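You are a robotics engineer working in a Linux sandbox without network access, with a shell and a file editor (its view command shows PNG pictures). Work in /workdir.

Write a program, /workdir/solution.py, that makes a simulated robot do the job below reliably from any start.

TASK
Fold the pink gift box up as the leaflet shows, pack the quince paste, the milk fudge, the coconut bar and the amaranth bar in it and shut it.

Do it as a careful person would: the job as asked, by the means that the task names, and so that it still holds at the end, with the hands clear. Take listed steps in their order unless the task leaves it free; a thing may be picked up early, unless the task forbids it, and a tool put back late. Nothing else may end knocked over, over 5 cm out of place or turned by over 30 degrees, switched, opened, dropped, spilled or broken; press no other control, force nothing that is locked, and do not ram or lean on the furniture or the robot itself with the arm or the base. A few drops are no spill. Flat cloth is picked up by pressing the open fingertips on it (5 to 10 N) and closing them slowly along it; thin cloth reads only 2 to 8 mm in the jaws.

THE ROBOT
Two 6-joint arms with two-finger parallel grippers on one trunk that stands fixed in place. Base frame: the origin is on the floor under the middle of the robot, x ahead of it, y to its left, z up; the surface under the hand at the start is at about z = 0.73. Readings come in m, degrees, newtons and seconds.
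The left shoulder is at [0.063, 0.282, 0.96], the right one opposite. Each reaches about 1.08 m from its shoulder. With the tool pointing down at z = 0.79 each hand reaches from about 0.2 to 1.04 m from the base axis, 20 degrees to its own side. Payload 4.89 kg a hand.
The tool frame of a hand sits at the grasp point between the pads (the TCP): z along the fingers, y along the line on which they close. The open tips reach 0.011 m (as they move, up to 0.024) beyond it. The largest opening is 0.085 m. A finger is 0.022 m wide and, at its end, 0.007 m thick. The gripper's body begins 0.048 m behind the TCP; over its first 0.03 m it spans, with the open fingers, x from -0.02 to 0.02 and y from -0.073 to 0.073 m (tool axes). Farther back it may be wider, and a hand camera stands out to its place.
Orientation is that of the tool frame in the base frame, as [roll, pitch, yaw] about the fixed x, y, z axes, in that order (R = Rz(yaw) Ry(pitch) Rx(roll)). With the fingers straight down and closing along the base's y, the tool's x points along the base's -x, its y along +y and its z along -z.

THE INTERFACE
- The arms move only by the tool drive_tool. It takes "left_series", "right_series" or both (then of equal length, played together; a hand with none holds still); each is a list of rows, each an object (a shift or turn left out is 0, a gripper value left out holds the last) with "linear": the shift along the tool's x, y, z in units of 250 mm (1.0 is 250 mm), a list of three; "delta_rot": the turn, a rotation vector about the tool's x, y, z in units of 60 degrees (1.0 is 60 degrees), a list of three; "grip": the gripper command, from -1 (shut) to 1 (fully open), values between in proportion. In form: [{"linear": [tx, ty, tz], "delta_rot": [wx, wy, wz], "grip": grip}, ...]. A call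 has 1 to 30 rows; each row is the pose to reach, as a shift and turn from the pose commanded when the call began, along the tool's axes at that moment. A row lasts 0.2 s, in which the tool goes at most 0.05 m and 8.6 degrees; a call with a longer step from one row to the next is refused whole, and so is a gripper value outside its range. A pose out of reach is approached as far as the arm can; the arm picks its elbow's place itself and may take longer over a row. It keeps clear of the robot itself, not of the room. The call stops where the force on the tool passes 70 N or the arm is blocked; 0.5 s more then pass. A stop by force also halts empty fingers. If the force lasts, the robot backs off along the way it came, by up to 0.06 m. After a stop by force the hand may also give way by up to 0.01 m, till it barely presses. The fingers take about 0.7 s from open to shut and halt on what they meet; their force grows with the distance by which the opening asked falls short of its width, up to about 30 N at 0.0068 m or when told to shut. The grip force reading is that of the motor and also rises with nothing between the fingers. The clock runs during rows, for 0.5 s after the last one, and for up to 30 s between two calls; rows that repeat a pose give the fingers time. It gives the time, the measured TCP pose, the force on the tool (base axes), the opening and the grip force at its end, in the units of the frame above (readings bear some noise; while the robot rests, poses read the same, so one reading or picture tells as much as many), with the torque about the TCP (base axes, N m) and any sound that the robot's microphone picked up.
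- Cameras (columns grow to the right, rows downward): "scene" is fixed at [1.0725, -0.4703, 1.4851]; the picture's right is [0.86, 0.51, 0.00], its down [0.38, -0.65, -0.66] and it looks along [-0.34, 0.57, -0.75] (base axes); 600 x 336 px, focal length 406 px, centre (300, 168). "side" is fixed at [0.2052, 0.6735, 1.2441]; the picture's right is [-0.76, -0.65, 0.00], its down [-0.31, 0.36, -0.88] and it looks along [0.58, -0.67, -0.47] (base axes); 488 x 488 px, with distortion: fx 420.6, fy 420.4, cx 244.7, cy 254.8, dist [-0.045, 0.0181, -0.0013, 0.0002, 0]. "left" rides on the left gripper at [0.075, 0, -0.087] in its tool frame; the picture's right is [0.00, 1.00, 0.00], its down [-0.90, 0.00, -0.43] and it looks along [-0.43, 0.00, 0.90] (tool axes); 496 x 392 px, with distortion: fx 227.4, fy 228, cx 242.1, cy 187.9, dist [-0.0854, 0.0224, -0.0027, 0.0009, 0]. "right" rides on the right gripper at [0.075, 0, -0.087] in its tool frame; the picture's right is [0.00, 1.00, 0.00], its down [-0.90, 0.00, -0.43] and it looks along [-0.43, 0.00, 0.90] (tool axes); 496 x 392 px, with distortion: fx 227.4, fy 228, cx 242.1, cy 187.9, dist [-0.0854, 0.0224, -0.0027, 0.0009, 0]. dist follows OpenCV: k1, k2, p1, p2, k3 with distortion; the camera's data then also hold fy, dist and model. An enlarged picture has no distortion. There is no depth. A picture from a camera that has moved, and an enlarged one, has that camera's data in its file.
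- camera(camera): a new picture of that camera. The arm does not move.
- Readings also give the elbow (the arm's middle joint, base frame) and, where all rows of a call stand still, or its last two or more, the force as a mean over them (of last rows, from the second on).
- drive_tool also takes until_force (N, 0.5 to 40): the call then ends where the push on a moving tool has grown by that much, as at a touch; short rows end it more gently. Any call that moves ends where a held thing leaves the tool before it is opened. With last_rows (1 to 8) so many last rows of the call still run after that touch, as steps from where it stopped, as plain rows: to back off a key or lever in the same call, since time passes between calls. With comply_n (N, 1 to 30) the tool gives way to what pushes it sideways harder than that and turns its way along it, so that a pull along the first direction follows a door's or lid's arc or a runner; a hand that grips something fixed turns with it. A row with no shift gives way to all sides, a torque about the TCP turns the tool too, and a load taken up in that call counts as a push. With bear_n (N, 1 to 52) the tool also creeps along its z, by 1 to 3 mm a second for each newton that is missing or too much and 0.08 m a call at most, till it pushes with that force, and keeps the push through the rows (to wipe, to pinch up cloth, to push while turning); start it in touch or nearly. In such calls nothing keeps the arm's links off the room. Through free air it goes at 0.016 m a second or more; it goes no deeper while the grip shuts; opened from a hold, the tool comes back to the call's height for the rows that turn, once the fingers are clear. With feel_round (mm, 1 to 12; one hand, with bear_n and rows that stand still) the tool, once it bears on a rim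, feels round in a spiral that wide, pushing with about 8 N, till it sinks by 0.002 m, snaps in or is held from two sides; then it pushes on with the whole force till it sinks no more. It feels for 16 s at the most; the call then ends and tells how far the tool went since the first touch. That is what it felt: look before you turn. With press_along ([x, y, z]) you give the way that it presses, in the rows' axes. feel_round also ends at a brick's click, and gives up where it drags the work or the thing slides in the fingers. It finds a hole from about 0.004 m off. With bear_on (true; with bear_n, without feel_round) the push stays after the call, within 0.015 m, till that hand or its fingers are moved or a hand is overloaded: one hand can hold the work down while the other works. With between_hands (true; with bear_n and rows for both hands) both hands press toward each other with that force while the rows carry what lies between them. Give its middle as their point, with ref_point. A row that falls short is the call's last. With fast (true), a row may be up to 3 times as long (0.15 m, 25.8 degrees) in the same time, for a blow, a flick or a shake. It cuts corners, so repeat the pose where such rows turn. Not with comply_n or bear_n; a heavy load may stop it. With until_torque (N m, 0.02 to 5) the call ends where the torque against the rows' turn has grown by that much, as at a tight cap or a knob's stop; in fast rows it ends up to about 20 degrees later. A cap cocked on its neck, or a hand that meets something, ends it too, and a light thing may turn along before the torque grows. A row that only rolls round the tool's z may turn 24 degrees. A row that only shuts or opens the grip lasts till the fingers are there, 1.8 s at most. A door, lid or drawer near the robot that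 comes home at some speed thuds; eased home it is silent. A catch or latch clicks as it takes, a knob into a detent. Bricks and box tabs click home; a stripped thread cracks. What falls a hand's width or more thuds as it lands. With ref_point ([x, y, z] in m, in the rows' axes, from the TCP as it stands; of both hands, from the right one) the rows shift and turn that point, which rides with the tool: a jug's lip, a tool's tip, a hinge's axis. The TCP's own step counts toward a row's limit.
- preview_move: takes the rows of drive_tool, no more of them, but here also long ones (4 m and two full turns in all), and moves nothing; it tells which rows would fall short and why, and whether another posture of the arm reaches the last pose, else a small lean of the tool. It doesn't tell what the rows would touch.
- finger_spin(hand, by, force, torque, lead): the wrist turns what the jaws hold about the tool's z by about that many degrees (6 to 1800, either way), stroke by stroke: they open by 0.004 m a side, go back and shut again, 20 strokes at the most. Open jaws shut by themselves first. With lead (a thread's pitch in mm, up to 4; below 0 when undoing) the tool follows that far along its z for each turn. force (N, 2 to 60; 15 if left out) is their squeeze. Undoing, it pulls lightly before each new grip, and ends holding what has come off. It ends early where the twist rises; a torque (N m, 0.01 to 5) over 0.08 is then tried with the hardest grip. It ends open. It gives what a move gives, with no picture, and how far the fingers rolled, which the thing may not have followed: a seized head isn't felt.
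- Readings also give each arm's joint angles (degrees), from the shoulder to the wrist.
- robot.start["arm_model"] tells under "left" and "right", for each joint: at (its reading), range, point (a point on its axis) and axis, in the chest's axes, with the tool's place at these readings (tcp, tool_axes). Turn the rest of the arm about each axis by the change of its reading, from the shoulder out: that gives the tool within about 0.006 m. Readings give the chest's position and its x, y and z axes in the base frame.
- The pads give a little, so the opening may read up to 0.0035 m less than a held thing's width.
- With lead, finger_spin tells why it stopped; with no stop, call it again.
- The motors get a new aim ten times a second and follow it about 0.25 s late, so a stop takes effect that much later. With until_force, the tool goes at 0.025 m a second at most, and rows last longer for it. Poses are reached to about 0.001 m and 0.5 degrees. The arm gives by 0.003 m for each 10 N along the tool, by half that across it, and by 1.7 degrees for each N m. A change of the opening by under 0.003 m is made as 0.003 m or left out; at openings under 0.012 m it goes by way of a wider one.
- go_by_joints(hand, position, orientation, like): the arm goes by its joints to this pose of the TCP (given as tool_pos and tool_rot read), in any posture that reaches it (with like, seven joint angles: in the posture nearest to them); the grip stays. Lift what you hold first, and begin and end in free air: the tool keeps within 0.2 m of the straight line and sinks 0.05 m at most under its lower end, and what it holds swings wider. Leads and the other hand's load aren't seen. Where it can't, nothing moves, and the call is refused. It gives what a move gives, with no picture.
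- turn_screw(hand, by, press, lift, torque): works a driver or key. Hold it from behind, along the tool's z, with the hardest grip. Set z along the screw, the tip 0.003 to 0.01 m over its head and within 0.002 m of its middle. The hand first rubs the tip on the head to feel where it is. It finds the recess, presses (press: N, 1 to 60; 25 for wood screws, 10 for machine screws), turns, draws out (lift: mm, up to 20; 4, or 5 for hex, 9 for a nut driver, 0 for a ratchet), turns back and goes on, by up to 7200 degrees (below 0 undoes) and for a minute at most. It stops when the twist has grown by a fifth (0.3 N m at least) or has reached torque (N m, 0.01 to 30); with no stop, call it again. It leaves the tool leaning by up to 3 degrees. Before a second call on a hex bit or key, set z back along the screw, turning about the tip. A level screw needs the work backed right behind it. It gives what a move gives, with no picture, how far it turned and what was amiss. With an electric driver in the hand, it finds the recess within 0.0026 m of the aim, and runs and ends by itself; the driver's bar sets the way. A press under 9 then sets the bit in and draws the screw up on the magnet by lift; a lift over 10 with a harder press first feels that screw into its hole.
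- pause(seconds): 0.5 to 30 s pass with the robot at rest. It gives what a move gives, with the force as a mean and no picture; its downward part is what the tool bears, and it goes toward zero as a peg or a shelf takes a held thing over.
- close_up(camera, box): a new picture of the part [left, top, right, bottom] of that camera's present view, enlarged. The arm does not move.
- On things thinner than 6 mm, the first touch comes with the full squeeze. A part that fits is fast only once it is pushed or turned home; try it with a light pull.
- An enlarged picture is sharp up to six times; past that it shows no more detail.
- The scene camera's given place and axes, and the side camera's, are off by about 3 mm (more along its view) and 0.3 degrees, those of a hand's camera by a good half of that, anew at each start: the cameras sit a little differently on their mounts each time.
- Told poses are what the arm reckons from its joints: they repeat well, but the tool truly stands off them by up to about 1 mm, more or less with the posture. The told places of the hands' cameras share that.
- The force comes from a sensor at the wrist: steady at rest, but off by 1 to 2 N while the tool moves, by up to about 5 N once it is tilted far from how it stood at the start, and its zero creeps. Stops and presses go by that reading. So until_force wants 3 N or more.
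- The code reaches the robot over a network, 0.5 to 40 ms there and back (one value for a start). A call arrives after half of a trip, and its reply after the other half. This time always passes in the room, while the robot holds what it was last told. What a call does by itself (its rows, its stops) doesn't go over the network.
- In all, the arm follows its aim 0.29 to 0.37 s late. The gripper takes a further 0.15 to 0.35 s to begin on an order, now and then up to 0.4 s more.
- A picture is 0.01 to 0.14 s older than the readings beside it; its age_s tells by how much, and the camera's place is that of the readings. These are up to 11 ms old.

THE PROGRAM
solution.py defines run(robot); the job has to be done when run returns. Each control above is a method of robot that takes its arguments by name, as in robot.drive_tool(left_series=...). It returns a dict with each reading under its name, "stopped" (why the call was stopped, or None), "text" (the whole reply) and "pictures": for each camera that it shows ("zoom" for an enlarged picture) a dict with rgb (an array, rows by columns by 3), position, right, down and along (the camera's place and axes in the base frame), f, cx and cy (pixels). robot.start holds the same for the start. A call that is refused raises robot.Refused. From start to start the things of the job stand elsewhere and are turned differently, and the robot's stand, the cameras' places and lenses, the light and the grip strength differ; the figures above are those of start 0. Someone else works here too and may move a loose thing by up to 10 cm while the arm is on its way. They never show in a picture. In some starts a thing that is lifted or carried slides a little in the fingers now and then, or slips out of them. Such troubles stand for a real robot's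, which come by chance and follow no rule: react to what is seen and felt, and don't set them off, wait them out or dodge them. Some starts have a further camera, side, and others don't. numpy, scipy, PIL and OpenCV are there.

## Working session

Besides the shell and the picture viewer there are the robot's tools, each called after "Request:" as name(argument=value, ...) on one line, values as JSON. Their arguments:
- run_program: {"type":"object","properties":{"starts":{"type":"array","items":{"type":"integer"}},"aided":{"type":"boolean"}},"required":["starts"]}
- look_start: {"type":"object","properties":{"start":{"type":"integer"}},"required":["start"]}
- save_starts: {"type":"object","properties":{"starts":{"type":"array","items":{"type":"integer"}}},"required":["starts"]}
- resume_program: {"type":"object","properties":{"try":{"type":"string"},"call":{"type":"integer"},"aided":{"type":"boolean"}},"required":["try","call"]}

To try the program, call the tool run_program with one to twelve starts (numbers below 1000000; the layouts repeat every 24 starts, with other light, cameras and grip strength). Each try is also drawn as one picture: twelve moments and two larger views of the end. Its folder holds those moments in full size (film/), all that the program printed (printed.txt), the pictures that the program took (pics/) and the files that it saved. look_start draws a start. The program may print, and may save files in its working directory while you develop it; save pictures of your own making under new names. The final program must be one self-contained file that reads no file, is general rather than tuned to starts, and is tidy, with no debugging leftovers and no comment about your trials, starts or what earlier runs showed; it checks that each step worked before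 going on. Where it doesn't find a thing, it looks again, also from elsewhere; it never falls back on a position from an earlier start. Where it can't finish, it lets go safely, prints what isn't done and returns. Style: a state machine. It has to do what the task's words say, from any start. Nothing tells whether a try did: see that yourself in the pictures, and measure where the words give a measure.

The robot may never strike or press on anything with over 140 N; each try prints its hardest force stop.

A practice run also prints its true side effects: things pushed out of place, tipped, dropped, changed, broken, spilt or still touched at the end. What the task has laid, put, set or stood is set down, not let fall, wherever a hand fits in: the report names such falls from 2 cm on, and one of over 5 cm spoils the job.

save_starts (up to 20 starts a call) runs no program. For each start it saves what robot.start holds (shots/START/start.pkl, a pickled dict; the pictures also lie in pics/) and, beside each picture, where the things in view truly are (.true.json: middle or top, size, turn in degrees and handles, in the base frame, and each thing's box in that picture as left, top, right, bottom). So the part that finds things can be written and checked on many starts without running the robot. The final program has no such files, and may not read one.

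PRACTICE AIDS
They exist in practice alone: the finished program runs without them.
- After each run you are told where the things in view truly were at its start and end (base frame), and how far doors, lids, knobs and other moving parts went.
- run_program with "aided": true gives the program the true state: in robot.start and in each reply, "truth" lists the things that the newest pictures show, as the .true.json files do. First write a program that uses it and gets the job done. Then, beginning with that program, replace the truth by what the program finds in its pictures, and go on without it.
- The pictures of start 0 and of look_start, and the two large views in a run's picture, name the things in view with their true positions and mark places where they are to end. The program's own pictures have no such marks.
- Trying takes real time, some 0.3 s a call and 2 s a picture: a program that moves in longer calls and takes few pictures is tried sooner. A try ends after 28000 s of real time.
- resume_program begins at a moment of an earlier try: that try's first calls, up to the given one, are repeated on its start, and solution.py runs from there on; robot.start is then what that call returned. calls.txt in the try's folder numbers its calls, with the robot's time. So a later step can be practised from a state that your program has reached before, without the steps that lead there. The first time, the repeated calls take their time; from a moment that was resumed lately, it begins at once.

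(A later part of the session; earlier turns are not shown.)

```bash
cd /workdir; ls; ls src dev; wc -l src/*; cat src/a_core.py
```

```text
__pycache__
dev
pics
runs
shots
solution.py
src
start0
tmp
dev:
b.sh
chk.py
dbg.py
e1.py
e10.py
e11.py
e12.py
e2.py
e3.py
e4.py
e5.py
e6.py
e7.py
e8.py
e9.py
f1.py
f2.py
f3.py
geo.py
last.sh
lib0.py
lib1.py
mont.py
r.py
s1.py
seq.py
vis0.py
vt.py

src:
a_core.py
b_card.py
c_vision.py
d_scene.py
e_folds.py
  203 src/a_core.py
   71 src/b_card.py
  148 src/c_vision.py
   99 src/d_scene.py
  257 src/e_folds.py
  778 total
import math
import re
from collections import Counter

import cv2
import numpy as np
from scipy.spatial.transform import Rotation

HANDS = ("left", "right")
OPENING = 85.0
UP = np.array([0.0, 0.0, 1.0])
DOWN = -UP
TABLE_HEIGHT = 0.73
SWEET_HEIGHT = 17.0
DARK = 3.5


class Setback(Exception):
    """A step could not be carried out."""


class Slip(Setback):
    """What a hand was carrying has left it."""


def sin(degrees):
    return math.sin(math.radians(degrees))


def cos(degrees):
    return math.cos(math.radians(degrees))


def unit(vector):
    vector = np.asarray(vector, float)
    return vector / np.linalg.norm(vector)


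def turn(axis, degrees):
    return Rotation.from_rotvec(unit(axis) * math.radians(degrees)).as_matrix()


def heading(degrees):
    return np.array([cos(degrees), sin(degrees), 0.0])


def wrapped(degrees, period=360.0):
    return (degrees + period / 2) % period - period / 2


def attitude(tilt, toward, camera):
    """Tool axes: fingers down, camera at azimuth `camera`, then leant by `tilt` toward azimuth `toward`."""
    x = heading(camera)
    return turn(heading(toward + 90), tilt) @ np.column_stack([x, np.cross(DOWN, x), DOWN])


def tip_reach(width):
    """How far (mm) the fingertips stand out beyond the TCP at an opening."""
    return math.sqrt(58.0 ** 2 - (width / 2 - 5) ** 2) - 33.7


def tip_corners(axes, width):
    """The outer corners of the fingertips, from the middle between them."""
    half = width / 2 + 6.5
    return np.array([(x, y, 0.0) for x in (-11, 11) for y in (-half, half)]) @ axes.T


class Arms:
    """Drives the hands through waypoints (position in m, axes, opening in mm or None) of the base frame."""

    def __init__(self, robot):
        self.robot = robot
        self.reading = robot.start
        self.aim = {hand: self.pose(hand) for hand in HANDS}

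    def pose(self, hand):
        angles = self.reading[hand + "_tool_rot"]
        return np.array(self.reading[hand + "_tool_pos"], float), Rotation.from_euler("xyz", angles, True).as_matrix()

    def force(self, hand):
        return np.array(self.reading[hand + "_ft_force"], float)

    def width(self, hand):
        return self.reading[hand + "_gripper_width"] * 1000

    def squeeze(self, hand):
        return self.reading[hand + "_grip_force"]

    def settle(self, *hands):
        """In free air the measured pose is the commanded one."""
        for hand in hands:
            self.aim[hand] = self.pose(hand)

    def _steps(self, hand, way, stride, swing):
        position, axes = self.aim[hand]
        steps = []
        for goal, goal_axes, width in way:
            rotation = Rotation.from_matrix(axes.T @ goal_axes).as_rotvec()
            need = max(np.linalg.norm(goal - position) * 1000 / stride, math.degrees(np.linalg.norm(rotation)) / swing)
            count = max(1, math.ceil(need - 1e-9))
            for share in np.arange(1, count + 1) / count:
                steps.append((position + (goal - position) * share,
                              axes @ Rotation.from_rotvec(rotation * share).as_matrix(), width))
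            position, axes = goal, goal_axes
        return steps

    def _rows(self, hand, steps):
        position, axes = self.aim[hand]
        rows = []
        for goal, goal_axes, width in steps:
            row = {"linear": (axes.T @ (goal - position) / 0.25).tolist(),
                   "delta_rot": (Rotation.from_matrix(axes.T @ goal_axes).as_rotvec(degrees=True) / 60).tolist()}
            if width is not None:
                row["grip"] = float(np.clip(2 * width / OPENING - 1, -1, 1))
            rows.append(row)
        return rows

    def move(self, ways, stride=45.0, swing=8.0, carrying=False, **options):
        """Plays one way for each hand named, in rows of at most `stride` mm and `swing` degrees."""
        steps = {hand: self._steps(hand, way, stride, swing) for hand, way in ways.items()}
        length = max(map(len, steps.values()))
        for series in steps.values():
            series += [series[-1]] * (length - len(series))
        for first in range(0, length, 30):
            part = {hand: series[first:first + 30] for hand, series in steps.items()}
            rows = {hand + "_series": self._rows(hand, series) for hand, series in part.items()}
            self.reading = self.robot.drive_tool(**rows, **options)
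            stopped = self.reading["stopped"]
            if stopped:
                self.settle(*ways)
                if "left the tool" not in stopped:
                    raise Setback(stopped)
                if carrying:
                    raise Slip(stopped)
                row = first + int(re.search(r"row (\d+)", self.reading["text"])[1]) - 1
                return self.move({hand: series[row:] for hand, series in steps.items()}, stride, swing, **options)
            for hand, series in part.items():
                self.aim[hand] = series[-1][:2]

    def fly(self, ways, **options):
        """A move that ends in free air."""
        self.move(ways, **options)
        self.settle(*ways)
        for hand, way in ways.items():
            if np.linalg.norm(self.aim[hand][0] - way[-1][0]) > 0.01:
                raise Setback(f"the {hand} hand fell short")

    def reaches(self, hand, waypoint):
        reply = self.robot.preview_move(**{hand + "_series": self._rows(hand, self._steps(hand, [waypoint], 200, 45))})
        return not re.search(r"[Rr]ows? \d", reply["text"])

    def bear(self, hand, newtons, stay=False):
        """Presses the hand straight down on what is just under it."""
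        position, axes = self.aim[hand]
        options = {"bear_on": True} if stay else {}
        self.move({hand: [(position, axes, None)] * 8}, bear_n=newtons, press_along=(axes.T @ DOWN).tolist(), **options)
        self.settle(hand)

    def grip(self, hand, width):
        self.move({hand: [(*self.aim[hand], width)]})

    def wait(self, seconds):
        self.reading = self.robot.pause(seconds=seconds)

    def raised(self, hand, mm, width=None):
        position, axes = self.aim[hand]
        return position + UP * mm / 1000, axes, width


class BoxFrame:
    """The box's own frame, in mm: X to its right, Y toward its lid, Z up from the table.

    With side = -1 everything is mirrored, so that one description serves both hands."""

    def __init__(self, origin, yaw, side=1):
        self.origin, self.yaw, self.side = np.asarray(origin, float), yaw, side
        self.axes = turn(UP, yaw) @ np.diag([side, 1.0, 1.0])
        self.worker, self.holder = HANDS[::-1] if side > 0 else HANDS

    def facing(self, side):
        return BoxFrame(self.origin, self.yaw, side)

    def to_base(self, point):
        return self.origin + np.asarray(point, float) @ self.axes.T / 1000

    def from_base(self, point):
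        return (np.asarray(point, float) - self.origin) @ self.axes * 1000

    def tips(self, point, lean, width=0.0):
        """The waypoint that puts the middle between the fingertips at a point."""
        axes = self.axes @ attitude(*lean) @ np.diag([1.0, self.side, 1.0])
        return self.to_base(point) - axes[:, 2] * tip_reach(width) / 1000, axes, width

    def corner(self, point, lean, push=DOWN, width=0.0):
        """The waypoint that puts at a point the corner or edge of the fingertips that leads along `push`."""
        corners = tip_corners(attitude(*lean), width)
        lead = corners @ unit(push)
        return self.tips(np.asarray(point, float) - corners[lead > lead.max() - 0.3].mean(0), lean, width)

    def touching(self, point, lean, push, width=0.0):
        """The waypoint at which the fingertips, centred over a point of a face, just touch it along `push`."""
        push = unit(push)
        return self.tips(np.asarray(point, float) - push * (tip_corners(attitude(*lean), width) @ push).max(), lean, width)
```

```bash
cd /workdir; cat src/b_card.py src/c_vision.py
```

```text
# The blank, in the box's frame. Each panel: the panel it hangs on, a point of its hinge, the way it
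# points from there when flat, and its outline. All hinges read 0 degrees when flat and 90 when shut.
CARD = 1.6
HALF_WIDTH, HALF_DEPTH, WALL, LID, FLAP = 83.4, 53.4, 52.4, 104.5, 46.4
RIM = CARD / 2 + WALL


def rectangle(x0, x1, y0, y1):
    return [(x0, y0), (x1, y0), (x1, y1), (x0, y1)]


def arc(x, y, radius, first, last):
    return [(x + radius * cos(angle), y + radius * sin(angle)) for angle in np.linspace(first, last, 7)]


def mirrored(outline, x=1, y=1):
    return [(x * point[0], y * point[1]) for point in outline]


def blank_panels():
    panels = {
        "base": (None, (0, 0), (0, 1), rectangle(-85.85, 85.85, -53.4, 53.4)),
        "front wall": ("base", (0, -53.4), (0, -1),
                       [(-83.4, -53.4), (-83.4, -105.7), *arc(0, -105.7, 11, 180, 0), (83.4, -105.7), (83.4, -53.4)]),
        "back wall": ("base", (0, 53.4), (0, 1), rectangle(-83.4, 83.4, 53.4, 105.8)),
        "lid": ("back wall", (0, 105.8), (0, 1), rectangle(-77.8, 77.8, 105.8, 210.3)),
        "flap": ("lid", (0, 210.3), (0, 1),
                 [(73.6, 210.3), *arc(49.6, 232.7, 24, 0, 90), *arc(-49.6, 232.7, 24, 90, 180), (-73.6, 210.3)])}
    ear = [(83.4, 55.5), (129, 56), (132.7, 59.7), (132.7, 88), (108, 102), (83.4, 104)]
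    inner = [(142.65, 51.3), (192.8, 48.2), (192.8, 37.5), (194.6, 37.5), (194.6, 18.5), (192.8, 18.5)]
    wing = [(77.8, 107.8), (85, 108.8), (92, 112.7), (99.5, 119), (107, 128.5), (114, 140), (121.5, 152),
            (121.5, 189.5), (77.8, 205.5)]
    for side, hand in ((-1, "left"), (1, "right")):
        for name, parent, hinge, outline in (
                ("front ear", "front wall", 83.4, mirrored(ear, y=-1)), ("back ear", "back wall", 83.4, ear),
                ("outer wall", "base", 85.85, rectangle(85.85, 137.8, -54.3, 54.3)),
                ("wall top", hand + " outer wall", 137.8, rectangle(137.8, 142.65, -51.5, 51.5)),
                ("inner wall", hand + " wall top", 142.65, inner + mirrored(inner[::-1], y=-1)),
                ("wing", "lid", 77.8, wing)):
            panels[f"{hand} {name}"] = (parent, (side * hinge, 0), (side, 0), mirrored(outline, x=side))
    return panels


def edge_points(outline, spacing=5.0):
    """Points along an outline, and the way out of it at each."""
    corners = np.array([(x, y, 0.0) for x, y in outline])
    following = np.roll(corners, -1, 0)
    sense = np.sign(np.cross(corners, following)[:, 2].sum())
    points, outward = [], []
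    for first, last in zip(corners, following):
        count = round(np.linalg.norm(last - first) / spacing)
        points += [first + (last - first) * (step + 0.5) / count for step in range(count)]
        outward += [sense * unit(np.cross(last - first, UP))] * count
    return np.array(points), np.array(outward)


PANELS = blank_panels()
OUTLINES = {name: np.array([(x, y, 0.0) for x, y in panel[3]]) for name, panel in PANELS.items()}
EDGES = {name: edge_points(panel[3]) for name, panel in PANELS.items()}


def folded(box, angles, parts):
    """Where points given on the flat panels are in the base frame, with the hinges at these angles."""
    places = {None: (np.eye(3), UP * CARD / 2)}
    for name, (parent, hinge, outward, _) in PANELS.items():
        rotation, shift = places[parent]
        fold, pivot = turn((outward[1], -outward[0], 0), angles.get(name, 0.0)), np.array([*hinge, 0.0])
        places[name] = rotation @ fold, shift + rotation @ (pivot - fold @ pivot)
    return {name: box.facing(1).to_base(points @ places[name][0].T + places[name][1]) for name, points in parts.items()}


class View:
    """An enlarged picture from a hand's camera. Its channels: redness, yellowness and brightness, all logarithmic."""

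    def __init__(self, hand, picture):
        self.hand = hand
        self.position = np.array(picture["position"], float)
        self.axes = np.column_stack([picture["right"], picture["down"], picture["along"]]).astype(float)
        self.focal, self.centre = picture["f"], np.array([picture["cx"], picture["cy"]]) - 0.5
        red, green, blue = cv2.split(np.log(cv2.GaussianBlur(np.float32(picture["rgb"]), (0, 0), 0.7) + 10))
        self.colour = cv2.merge([red - green, (red + green) / 2 - blue, (red + green + blue) / 3])
        self.mount = np.zeros(6)

    def project(self, points, mount=None):
        """Pixels of base-frame points. `mount` corrects the camera's place (mm) and aim (degrees)."""
        mount = self.mount if mount is None else mount
        seen = (points - self.position) @ self.axes - mount[:3] / 1000
        seen = seen + np.cross(seen, np.radians(mount[3:]))
        return self.centre + self.focal * seen[..., :2] / np.maximum(seen[..., 2:], 1e-3)

    def read(self, pixels):
        """The colours at an array (rows, columns, 2) of pixels; NaN outside the picture."""
        return cv2.remap(self.colour, np.float32(np.clip(pixels, -9, 9999)), None, cv2.INTER_LINEAR,
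                         borderValue=(math.nan,) * 3)


class Grid:
    """A level raster in the base frame: rows along x, columns along y."""

    def __init__(self, low, high, step):
        self.low, self.step = np.array(low[:2], float), step
        self.x, self.y = np.meshgrid(np.arange(low[0], high[0], step), np.arange(low[1], high[1], step), indexing="ij")

    def photo(self, view, height):
        return view.read(view.project(np.dstack([self.x, self.y, np.full_like(self.x, height)])))

    def place(self, cell):
        return self.low + np.asarray(cell) * self.step

    def paint(self, outlines):
        """The cells inside any of these base-frame polygons."""
        mask = np.zeros(self.x.shape, np.uint8)
        for outline in outlines:
            cells = (np.asarray(outline)[:, :2] - self.low) / self.step
            cv2.fillPoly(mask, [np.int32(np.round(cells[:, ::-1] * 16))], 1, shift=4)
        return mask > 0


def blend(photos):
    """The mean of the photos that show each cell; NaN where none does."""
    photos = np.array(photos)
    count = np.isfinite(photos).sum(0)
    return np.where(count > 0, np.nansum(photos, 0) / np.maximum(count, 1), np.nan).astype(np.float32)


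def grown(mask, cells):
    return cv2.distanceTransform(np.uint8(~mask), cv2.DIST_L2, 5) <= cells


def filtered(image, kernel):
    """The mean of an image over a mask centred on each cell."""
    return cv2.filter2D(image, -1, np.float32(kernel / kernel.sum()))


def search_blank(views, grid, table):
    """The rough pose of the flat blank: where its shape is redder than its surroundings by most."""
    photo = blend([grid.photo(view, table) for view in views])
    redness = np.float32(np.nan_to_num(np.clip(photo[..., 0] - np.maximum(photo[..., 1] - 0.3, 0), -0.1, 0.25)))
    reach = 70 * grid.step
    stamp = Grid((-reach, -reach), (reach + grid.step / 2,) * 2, grid.step)
    best = (-math.inf, None)
    for yaw in range(-180, 180, 4):
        inside = stamp.paint(folded(BoxFrame((0, 0, 0), yaw), {}, OUTLINES).values())
        contrast = filtered(redness, inside) - filtered(redness, grown(inside, 6) & ~inside)
        cell = np.unravel_index(contrast.argmax(), contrast.shape)
        if contrast[cell] > best[0]:
            best = contrast[cell], BoxFrame((*grid.place(cell), table), yaw)
    return best[1]


def outline_marks(view, box, angles, reach):
    """Looks up to `reach` mm across the model's silhouette for the step from pink card to something else.

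    Returns which edge points are on the silhouette, which of them were found, their pixels and normals."""
    points, beside = (np.vstack(list(folded(box, angles, {name: edge[0] + out * edge[1] for name, edge in EDGES.items()})
                                     .values())) for out in (0, 1))
    along = np.vstack(list(folded(box, angles, {name: edge[0] + np.cross(edge[1], UP) for name, edge in EDGES.items()})
                           .values()))
    pixels = view.project(points)
    tangents = view.project(along) - pixels
    tangents /= np.linalg.norm(tangents, axis=1, keepdims=True) + 1e-9
    normals = tangents[:, ::-1] * (1, -1)
    normals *= np.sign(np.sum(normals * (view.project(beside) - pixels), 1, keepdims=True))
    scale = view.focal / np.linalg.norm(points - view.position, axis=1)[:, None, None] / 1000
    covered = np.zeros(view.colour.shape[:2], np.uint8)
    for outline in folded(box, angles, OUTLINES).values():
        cv2.fillPoly(covered, [np.int32(np.clip(view.project(outline), -4000, 4000) * 16)], 1, shift=4)

    def across(offsets, shift=0.0):
        return np.float32(pixels[:, None] + scale * (offsets[:, None] * normals[:, None] + shift * tangents[:, None]))

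    cover = cv2.remap(covered, across(np.array([-4.0, 2.5, 5.0])), None, cv2.INTER_NEAREST, borderValue=2)
    on_outline = (cover == (1, 0, 0)).all(1)
    offsets = np.arange(-reach - 3, reach + 3.1, 0.5)
    profile = np.mean([view.read(across(offsets, shift)) for shift in (-1.5, 0, 1.5)], 0)
    smooth = cv2.blur(profile, (5, 1))
    drop = np.nan_to_num(smooth[:, :-6, 0] - smooth[:, 6:, 0])
    drop[~(smooth[:, 6:, 2] > DARK) | ~(smooth[:, :-6, 0] > 0.1) | ~(smooth[:, :-6, 1] < 0.45)] = 0
    peak = drop.argmax(1)
    weights = np.maximum(drop - drop.max(1, keepdims=True) * 0.6, 0) * (abs(np.arange(drop.shape[1]) - peak[:, None]) < 7)
    found = on_outline & (drop.max(1) > 0.1)
    distance = weights @ offsets[3:-3] / (weights.sum(1) + 1e-9)
    return on_outline, found, pixels + scale[:, 0] * distance[:, None] * normals, normals / scale[:, 0]


def fit_box(views, box, angles, hinges=(), mounts=None, reaches=(14, 7, 4, 3)):
    """Fits the box's pose, the hinges named and, if given, the cameras' mounts to the silhouette in the views.

    Returns the pose, all angles and the share of the silhouette that agrees with them."""
    parts = {name: edge[0] for name, edge in EDGES.items()}
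    hands = list(mounts or ())
    start = np.r_[0, 0, 0, [angles[name] for name in hinges], np.zeros(6 * len(hands))]
    spread = np.r_[30, 30, 10, [10] * len(hinges), [1.5, 1.5, 2, 0.2, 0.2, 0.2] * len(hands)]

    def model(values):
        pose = BoxFrame(box.origin + (values[0] / 1000, values[1] / 1000, 0), box.yaw + values[2])
        return pose, {**angles, **dict(zip(hinges, values[3:]))}, dict(zip(hands, values[3 + len(hinges):].reshape(-1, 6)))

    def misses(values, marks):
        pose, bent, moved = model(values)
        points = np.vstack(list(folded(pose, bent, parts).values()))
        return np.concatenate([np.sum((view.project(points[found], moved.get(view.hand)) - pixels[found]) * normals[found], 1)
                               for view, (_, found, pixels, normals) in zip(views, marks)])

    values = start.copy()
    for reach in reaches:
        marks = [outline_marks(view, *model(values)[:2], reach) for view in views]
        for _ in range(4):
            miss = misses(values, marks)
            slopes = np.array([misses(values + step, marks) - miss for step in np.eye(len(values)) * 0.01]) * 100
            weighted = slopes * 0.3 / (1 + (miss * 4 / reach) ** 2)
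            values -= np.linalg.solve(weighted @ slopes.T + np.diag(spread ** -2.0),
                                      weighted @ miss + (values - start) / spread ** 2)
    pose, bent, moved = model(values)
    for hand in hands:
        mounts[hand][:] = moved[hand]
    return pose, bent, np.sum(abs(misses(values, marks)) < 1.8) / max(40, sum(mark[0].sum() for mark in marks))
```

```bash
cd /workdir; cat src/d_scene.py src/e_folds.py
```

```text
class Table:
    """The table round the blank: its near edge and where its top is bare."""

    def __init__(self, views, grid, box):
        self.grid = grid
        card = grown(grid.paint(folded(box, {}, OUTLINES).values()), 4)
        strangeness = np.min([self._strangeness([view for view in views if view.hand == hand], box, card)
                              for hand in HANDS], 0)
        self.edge = self._near_edge(np.where(card, np.nan, strangeness))
        self.behind_edge = self.inland(np.dstack([grid.x, grid.y])) > 0
        bare = strangeness < 0.09
        parts = cv2.connectedComponents(np.uint8(~grown(~grown(bare | card, 3), 3) & self.behind_edge))[1]
        self.bare = parts == np.bincount(parts[card & self.behind_edge]).argmax()

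    def _strangeness(self, views, box, card):
        """How far each cell's tint is from that of the table next to the blank. Warm or cool light counts for less."""
        photo = cv2.medianBlur(np.nan_to_num(blend([self.grid.photo(view, box.origin[2]) for view in views]), nan=9.0), 5)
        ring = grown(card, 20) & ~card & (photo[..., 2] < 9)
        if ring.sum() < 500:
            return np.full(card.shape, 9.0)
        redder, yellower, _ = cv2.split(photo - np.median(photo[ring], 0))
        return np.hypot(np.maximum(redder, -0.45 * redder), yellower - 0.7 * redder)

    def _near_edge(self, strangeness):
        """The line x = slope * y + offset along which the table's colour begins."""
        window = np.lib.stride_tricks.sliding_window_view(np.minimum(strangeness, 0.15), 8, 0)
        step = np.nan_to_num(window[..., :4].mean(-1) - window[..., 4:].mean(-1)) * (strangeness[:-7] < 3)
        rows = np.indices(step.shape)[0]
        best = (-math.inf,)
        for slope in np.arange(-0.2, 0.2, 0.002):
            votes = np.bincount(np.int32(rows - slope * self.grid.y[:-7] / self.grid.step + 200.5).ravel(), step.ravel())
            best = max(best, (votes.max(), slope, self.grid.low[0] + (votes.argmax() - 196.5) * self.grid.step))
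        return best[1:]

    def inland(self, points):
        """How far (mm) base-frame points lie behind the near edge."""
        return (points[..., 0] - np.polyval(self.edge, points[..., 1])) * 1000

    def open_ground(self):
        """Where something of a sweet's size has mostly bare table round it."""
        distance = np.hypot(*(np.indices((49, 49)) - 24)) * self.grid.step
        return self.behind_edge & (filtered(np.float32(self.bare | ~self.behind_edge), abs(distance - 0.041) < 0.006) > 0.55)


class Sweet(BoxFrame):
    """A sweet lying flat: X runs along it."""

    def __init__(self, origin, yaw, score=0.0, tint=None):
        super().__init__(origin, yaw)
        self.score, self.tint = score, tint

    def outline(self):
        return self.to_base([(x, y, 0) for x, y in rectangle(-29, 29, -17, 17)])


def search_sweets(views, grid, table, yaws, count, allowed=True):
    """The best matches for a pale band between two warm-coloured ends."""
    photo = np.full((*grid.x.shape, 3), np.nan, np.float32)
    nearest = np.full(grid.x.shape, np.inf)
    for view in views:
        part = grid.photo(view, table + SWEET_HEIGHT / 1000)
        distance = np.hypot(grid.x - view.position[0], grid.y - view.position[1]) + ~(part[..., 2] > DARK)
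        better = np.isfinite(part[..., 0]) & (distance < nearest)
        photo[better], nearest[better] = part[better], distance[better]
    seen = np.isfinite(nearest) & allowed
    redness, yellowness, brightness = cv2.split(np.nan_to_num(photo))
    warmth = yellowness + 0.15 * redness
    reach = round(0.046 / grid.step)
    rows, columns = np.indices((2 * reach + 1,) * 2) - reach
    scores = []
    for yaw in yaws:
        along, across = (np.dstack([rows, columns]) @ heading(yaw + quarter)[:2] * grid.step * 1000 for quarter in (0, 90))

        def patch(first, last, near, far):
            share = lambda value, low, high: np.clip(np.minimum(value - low, high - value) / (grid.step * 1000) + 0.5, 0, 1)
            return share(along, first, last) * share(across, near, far)

        band = patch(-12, 12, -17, 17)
        pale, dull = filtered(brightness - warmth, band), filtered(warmth, band)
        cues = []
        for first, last, beyond in ((12, 29, patch(12, 36, -24, 24)), (-29, -12, patch(-36, -12, -24, 24))):
            end = patch(first, last, -17, 17)
            warm = filtered(warmth, end)
            cues += [warm - dull, warm - filtered(warmth, beyond - end), pale - filtered(brightness - warmth, end)]
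        cues += [filtered(brightness, band) - filtered(brightness, patch(-12, 12, *flank)) + 0.1 for flank in ((17, 24), (-24, -17))]
        scores.append(np.prod(np.maximum(cues, 0), 0) ** (1 / len(cues)))
    score, angle = np.max(scores, 0) * seen, np.argmax(scores, 0)
    sweets = []
    for _ in range(count):
        cell = np.unravel_index(score.argmax(), score.shape)
        sweet = Sweet((*grid.place(cell), table), yaws[angle[cell]], score[cell])
        ends, band = (grid.paint(sweet.to_base([(x, y, 0) for x, y in rectangle(*span, -12, 12)]) for span in spans)
                      for spans in (((16, 25), (-25, -16)), ((-9, 9),)))
        sweet.tint = (np.nanmedian(photo[ends], 0) - np.nanmedian(photo[band], 0))[:2]
        score[grown(grid.paint([sweet.outline()]), 0.015 / grid.step)] = 0
        sweets.append(sweet)
    return sweets


# The motions that fold the card. Each takes the box's frame as its working hand sees it. A crease keeps only
# about three fifths of its bend, so free panels are bent far over and held there while the card sets.
SETTING_TIME = 5
PINCH_LEAN, PINCH_X = (28, 180, 180), -32
FLAP_LEAN, FLAP_X = (14, 180, 180), -22
BACKING_LEAN = (35, 120, 100)
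# Back wall's angle, lid's angle, place along the lid, X, the hand's lean and its gap from the card.
LID_LIFT = ((10, 7, 121, 61, (52, 5, -90), 10), (18, 14, 121, 61, (52, 8, -90), 10), (27, 21, 121, 60, (52, 15, -90), 9),
            (36, 28, 120, 59, (52, 25, -90), 7), (45, 35, 118, 58, (52, 38, -90), 4), (55, 42, 115, 58, (52, 50, -90), 0),
            (60, 35, 70, 58, (52, 55, -90), 0), (68, 26, 25, 58, (52, 55, -90), 0), (78, 22, 3, 58, (52, 55, -90), 0))
# A panel's angle and the hand's lean at it.
BACK_EAR_LEANS = ((-20, 52, 45, -105), (0, 52, 30, -118), (20, 52, 15, -118), (40, 51, -3, -118), (60, 45, -20, -112),
                  (80, 38, -25, -105), (120, 38, -30, -105), (160, 34, -40, -95))
WING_LEANS = ((-30, 50, 40, -90), (0, 50, 30, -90), (60, 50, -10, -90), (110, 50, -40, -90), (150, 50, -60, -90))


def lean_at(angle, leans):
    angles, *columns = zip(*leans)
    return [np.interp(angle, angles, column) for column in columns]


def press_base(arms, box, x, y, lean):
    """The holding hand presses the base on the table, and goes on pressing."""
    arms.fly({box.holder: [box.corner((x, y, 22), lean), box.corner((x, y, 6), lean)]})
    arms.bear(box.holder, 25, stay=True)


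def release_base(arms, box):
    arms.settle(box.holder)
    arms.fly({box.holder: [arms.raised(box.holder, 12)]}, stride=12)


def behind_lid(box, wall, lid, along, x, lean, gap=0):
    """The waypoint that touches the lid (along > 0) or the back wall from outside, `along` mm from their hinge."""
    angle = wall + lid if along > 0 else wall
    push = np.array([0, -sin(angle), cos(angle)])
    point = np.array([x, HALF_DEPTH + WALL * cos(wall) + along * cos(angle), CARD / 2 + WALL * sin(wall) + along * sin(angle)])
    return box.corner(point - push * (CARD / 2 + gap), lean, push + (-0.05, 0, 0))


def lift_lid(arms, box):
    """Tips the blank over the table's edge so that a finger gets under the lid, and lifts it with the back wall."""
    tipping, under, upward = (46, -110, -110), (52, 5, -90), (-0.3, 0, 1)
    arms.fly({box.holder: [box.corner((-20, -65, 90), tipping), box.corner((-20, -65, 10), tipping)],
              box.worker: [box.corner((130, 228, 120), under, upward), box.corner((100, 228, 22), under, upward)]})
    arms.move({box.holder: [box.corner((-20, -64, -11), tipping)]}, stride=5)
    arms.fly({box.worker: [box.corner((62, 226, 19), under, upward)]}, stride=20)
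    arms.move({box.holder: [box.corner((-20, -65, 10), tipping)]}, stride=8)
    press_base(arms, box, -20, -8, tipping)
    arms.move({box.worker: [behind_lid(box, *station) for station in LID_LIFT]}, stride=30)


def go_behind_lid(arms, box, wall, lid, along):
    arms.fly({box.worker: [box.tips((180, 130, 90), (50, 40, -90)), behind_lid(box, wall, lid, along, 55, (52, 52, -90), 10)]})


def set_back_wall(arms, box):
    def at(angle, gap=0):
        lean = lean_at(angle, ((100, 52, 55, -90), (105, 52, 55, -85), (145, 42, 55, -45)))
        return behind_lid(box, angle, 0, -8, np.interp(angle, (90, 150), (56, 50)), lean, gap)

    arms.move({box.worker: [at(angle) for angle in (90, 105, 120, 135, 147, 158)]}, stride=30)
    arms.wait(SETTING_TIME)
    arms.fly({box.worker: [at(135), at(115), at(95), at(80, 12), box.tips((140, 115, 95), (45, 40, -90))]}, stride=30)


def set_front_wall(arms, box):
    def at(angle):
        push = np.array([0, sin(angle), cos(angle)])
        point = np.array([35, -HALF_DEPTH - 42 * cos(angle), CARD / 2 + 42 * sin(angle)]) - push * CARD / 2
        return box.corner(point, (np.interp(angle, (90, 150), (35, 12)), -70, -70), push if angle > 40 else (0, 1, 0.3))

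    lean = (35, -70, -70)
    arms.fly({box.worker: [box.corner((100, -150, 100), lean), box.corner((35, -125, -25), lean, (0, 1, 0.3))]})
    arms.move({box.worker: [at(angle) for angle in (-35, -20, 0, 15, 30, 45, 60, 75, 90, 105, 120, 135, 146, 156)]}, stride=20)
    arms.wait(SETTING_TIME)
    arms.fly({box.worker: [at(135), at(115), at(95), at(75), box.tips((70, -90, 100), lean)]}, stride=25)


def pinching(box, x, y, z, lean):
    """The waypoint that shuts the jaws on upright card."""
    return *box.tips((x, y, z), lean, 2)[:2], 0


def pinch_front_wall(arms, box):
    arms.fly({box.holder: [box.tips((PINCH_X + dx, y, z), PINCH_LEAN, 30)
                           for dx, y, z in ((-70, -60, 130), (-19, -56, 66), (0, -56, 30))]})
    arms.move({box.holder: [pinching(box, PINCH_X, -HALF_DEPTH, 30, PINCH_LEAN)] * 3})


def release_front_wall(arms, box):
    arms.grip(box.holder, 24)
    arms.fly({box.holder: [box.tips((PINCH_X - 19, -55, 66), PINCH_LEAN, 24), box.tips((-150, -60, 125), PINCH_LEAN, 24)]})


def slide_box(arms, box):
    """Slides the box, held by its front wall, to this pose."""
    arms.move({box.holder: [pinching(box, PINCH_X, -HALF_DEPTH, 30, PINCH_LEAN)]}, stride=15, swing=4)


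def on_ear(box, end, angle, lean, height=7):
    push = np.array([-sin(angle), -end * cos(angle), 0])
    z = height - tip_corners(attitude(*lean), 0)[:, 2].min()
    point = np.array([HALF_WIDTH + 32 * cos(angle), end * (HALF_DEPTH - 32 * sin(angle)), z])
    return box.touching(point - push * CARD / 2, lean, push)


def set_front_ear(arms, box):
    def at(angle, height=7):
        return on_ear(box, -1, angle, (18, angle - 90, -90), height)

    arms.fly({box.worker: [at(-45, 75), at(-45)]})
    arms.move({box.worker: [at(angle) for angle in np.linspace(-45, 160, 12)]}, stride=30)
    arms.wait(SETTING_TIME)
    arms.fly({box.worker: [at(135), at(110), at(90), at(72), at(72, 80)]}, stride=30)


def set_back_ear(arms, box):
    def at(angle):
        return on_ear(box, 1, angle, lean_at(angle, BACK_EAR_LEANS))

    arms.fly({box.worker: [box.tips((190, 20, 100), (45, 20, -90)), box.tips((170, 95, 30), (52, 45, -105)), at(-40)]})
    arms.move({box.worker: [at(angle) for angle in np.linspace(-40, 160, 14)]}, stride=30)
    arms.wait(SETTING_TIME)
    arms.fly({box.worker: [*map(at, (140, 120, 100, 85, 70)), box.tips((150, 0, 80), (40, -20, -100))]}, stride=30)


def nudge_upright(arms, box, forward):
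    """Pushes the lid `forward` degrees, which stands it and the sagged back wall up again."""
    def at(wall, lid, gap=0):
        return behind_lid(box, wall, lid, 25, 55, (52, 50, -90), gap)

    go_behind_lid(arms, box, 75, -20, 25)
    arms.move({box.worker: [at(80, -16), at(92, -12), at(92, forward)]}, stride=8)
    arms.wait(3)
    arms.fly({box.worker: [at(80, -16, 6)]}, stride=8)
    arms.fly({box.worker: [box.tips((180, 130, 90), (50, 40, -90))]})


def inner_finger(box, point, lean, width):
    """The waypoint that puts at a point the tip of the finger nearer to the box's middle."""
    across = attitude(*lean)[:, 1]
    return box.tips(np.asarray(point) + across * np.sign(across[0]) * (width / 2 + 3.2), lean, width)


def wrap_side_wall(arms, box):
    """Lifts the side from below, lays it over the ears and squeezes the inner wall down beside them."""
    y, upright = -6, (0, 0, -90)

    def lifting(angle):
        radius = np.interp(angle, (0, 60), (104, 92))
        point = (85.85 + radius * cos(angle) + 4 * sin(angle), np.interp(angle, (25, 80), (-43, y)),
                 CARD / 2 + radius * sin(angle) - 4 * cos(angle))
        return inner_finger(box, point, (35, np.interp(angle, (25, 80), (-25, -10)), -90), np.interp(angle, (25, 70), (0, 54)))

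    def laying(angle, along=40):
        point = (85.3 - along * sin(angle) + 3 * cos(angle), y, 52.8 + along * cos(angle) + 2 * sin(angle))
        return inner_finger(box, point, lean_at(angle, ((0, 35, -10, -90), (62, 20, 0, -90), (115, 3, 0, -90))), 54)

    arms.fly({box.worker: [inner_finger(box, point, (35, -25, -90), 0) for point in ((210, -62, 70), (205, -62, -13))]})
    arms.move({box.worker: [lifting(angle) for angle in (-5, 0, 12, 25, 34, 43, 52, 61, 70, 80, 90)]}, stride=20)
    arms.move({box.worker: [laying(angle) for angle in (10, 25, 40, 55, 70, 85)]}, stride=15)
    astride = [box.tips((87.5 - width / 2, y, z), upright, width)
               for width, z in ((46, 26), (40, 22), (34, 16), (28, 10), (22, 8), (22, 8))]
    arms.move({box.worker: [laying(100, 43), laying(112, 46), inner_finger(box, (38, y, 28), upright, 54), *astride]}, stride=6)
    arms.move({box.worker: [(*box.tips((82.5, y, 8), upright, 10)[:2], 0)] * 5})
    thickness = arms.width(box.worker)
    arms.move({box.worker: [box.tips((HALF_WIDTH, y, 8), upright, 14)] * 2})
    arms.fly({box.worker: [box.tips((HALF_WIDTH, y, 62), upright, 14)]}, stride=25)
    return thickness


def press_side_wall(arms, box):
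    """Presses on the wall's top to drive its tabs into their slots; tells whether they clicked."""
    upright = (0, 0, -90)
    arms.fly({box.worker: [box.tips((83, -6, 62), upright), box.tips((83, -6, 58), upright)]})
    arms.bear(box.worker, 15)
    clicked = "click" in arms.reading["text"]
    arms.fly({box.worker: [box.tips((83, -6, 80), upright)]})
    return clicked


def pinch_flap(arms, box):
    arms.fly({box.holder: [box.tips((FLAP_X + dx, y, z), FLAP_LEAN, 40)
                           for dx, y, z in ((-140, 10, 240), (-13, 55, 228), (0, 55, 172))]})
    arms.move({box.holder: [pinching(box, FLAP_X, 54.5, 172, FLAP_LEAN)] * 3})


def release_flap(arms, box):
    arms.grip(box.holder, 30)
    arms.fly({box.holder: [box.tips((FLAP_X - 13, 55, 228), FLAP_LEAN, 30), box.tips((-180, 10, 230), (25, 180, -130), 30)]})


def set_wing(arms, box):
    def at(angle):
        lean, push = lean_at(angle, WING_LEANS), np.array([-sin(angle), -cos(angle), 0])
        return box.touching(np.array([77.8 + 30 * cos(angle), 54 - 30 * sin(angle), 116]) - push * CARD / 2, lean, push)

    arms.fly({box.worker: [box.tips((190, 20, 150), (45, 20, -90)), box.tips((170, 95, 125), (50, 40, -90)), at(-30)]})
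    arms.move({box.worker: [at(angle) for angle in np.linspace(-30, 146, 12)]}, stride=30)
    arms.wait(SETTING_TIME)
    arms.fly({box.worker: [*map(at, (125, 100, 80, 65)), box.tips((170, 0, 130), (45, -10, -90))]}, stride=30)


def back_box(arms, box):
    """The holding hand stands behind the back wall, so that the box cannot slide away."""
    arms.fly({box.holder: [box.tips((-180, 60, 140), (35, 160, 130)), box.tips((-110, 120, 90), BACKING_LEAN),
                           box.tips((-12, 90, 55), BACKING_LEAN)]})
    arms.fly({box.holder: [box.corner((8, 54.6, 36), BACKING_LEAN, (0, -1, 0))]}, stride=15)


def leave_back(arms, box):
    arms.fly({box.holder: [box.tips((-20, 90, 55), BACKING_LEAN), box.tips((-120, 120, 90), BACKING_LEAN),
                           box.tips((-200, 60, 170), (25, 160, 180))]})


def set_flap(arms, box):
    """The hand that pinches the flap bends it forward about its crease and lets go."""
    position, axes, _ = pinching(box, FLAP_X, 54.5, 172, FLAP_LEAN)
    crease = box.to_base((0, 54.5, RIM + LID))

    def at(angle, width=None, off=0.0):
        bend = turn(heading(box.yaw), angle)
        return crease + bend @ (position + UP * off - crease), bend @ axes, width

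    arms.move({box.holder: [at(angle) for angle in np.linspace(0, 102, 9)]})
    arms.wait(SETTING_TIME)
    arms.move({box.holder: [at(angle) for angle in (90, 78, 66)]})
    arms.grip(box.holder, 30)
    arms.fly({box.holder: [at(66, 30, 0.05)]})


def tuck_flap(arms, box):
    """The front finger draws the lid down by the flap and steers the flap's edge in behind the front wall."""
    def at(lid, flap, tilt, gap=0):
        along, out = np.array([0, -sin(lid + flap), cos(lid + flap)]), np.array([0, cos(lid + flap), sin(lid + flap)])
        across = np.array([0, cos(tilt), sin(tilt)])
        crease = np.array([0, HALF_DEPTH - LID * sin(lid), RIM + LID * cos(lid)])
        return box.tips(crease + 29 * along + out * (CARD / 2 + gap + max(0, 6.5 * across @ out)) + 19 * across, (tilt, -90, 0), 38)

    arms.fly({box.worker: [at(0, 62, 25, 45), at(0, 58, 15, 6)]})
    arms.move({box.worker: [at(*station) for station in ((3, 68, 15), (15, 74, 18), (30, 82, 22), (45, 92, 26))]}, stride=12)
    arms.move({box.worker: [at(*station) for station in ((55, 106, 28), (61, 114, 28), (65, 111, 28), (69, 106, 28))]}, stride=5)


def press_lid(arms, box):
    """The back finger takes the lid over and presses it home."""
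    def at(lid, tilt):
        out, across = np.array([0, cos(lid), sin(lid)]), np.array([0, cos(tilt), sin(tilt)])
        point = np.array([0, HALF_DEPTH - 73 * sin(lid), RIM + 73 * cos(lid)])
        return box.tips(point + out * (CARD / 2 + max(0, -6.5 * across @ out)) - 19 * across, (tilt, -90, 0), 38)

    arms.move({box.worker: [at(*station) for station in ((71, 20), (75, 8), (81, -4), (87, -10), (91.5, -12))]}, stride=8)
    arms.wait(SETTING_TIME)
    arms.fly({box.worker: [arms.raised(box.worker, 120)]})
```

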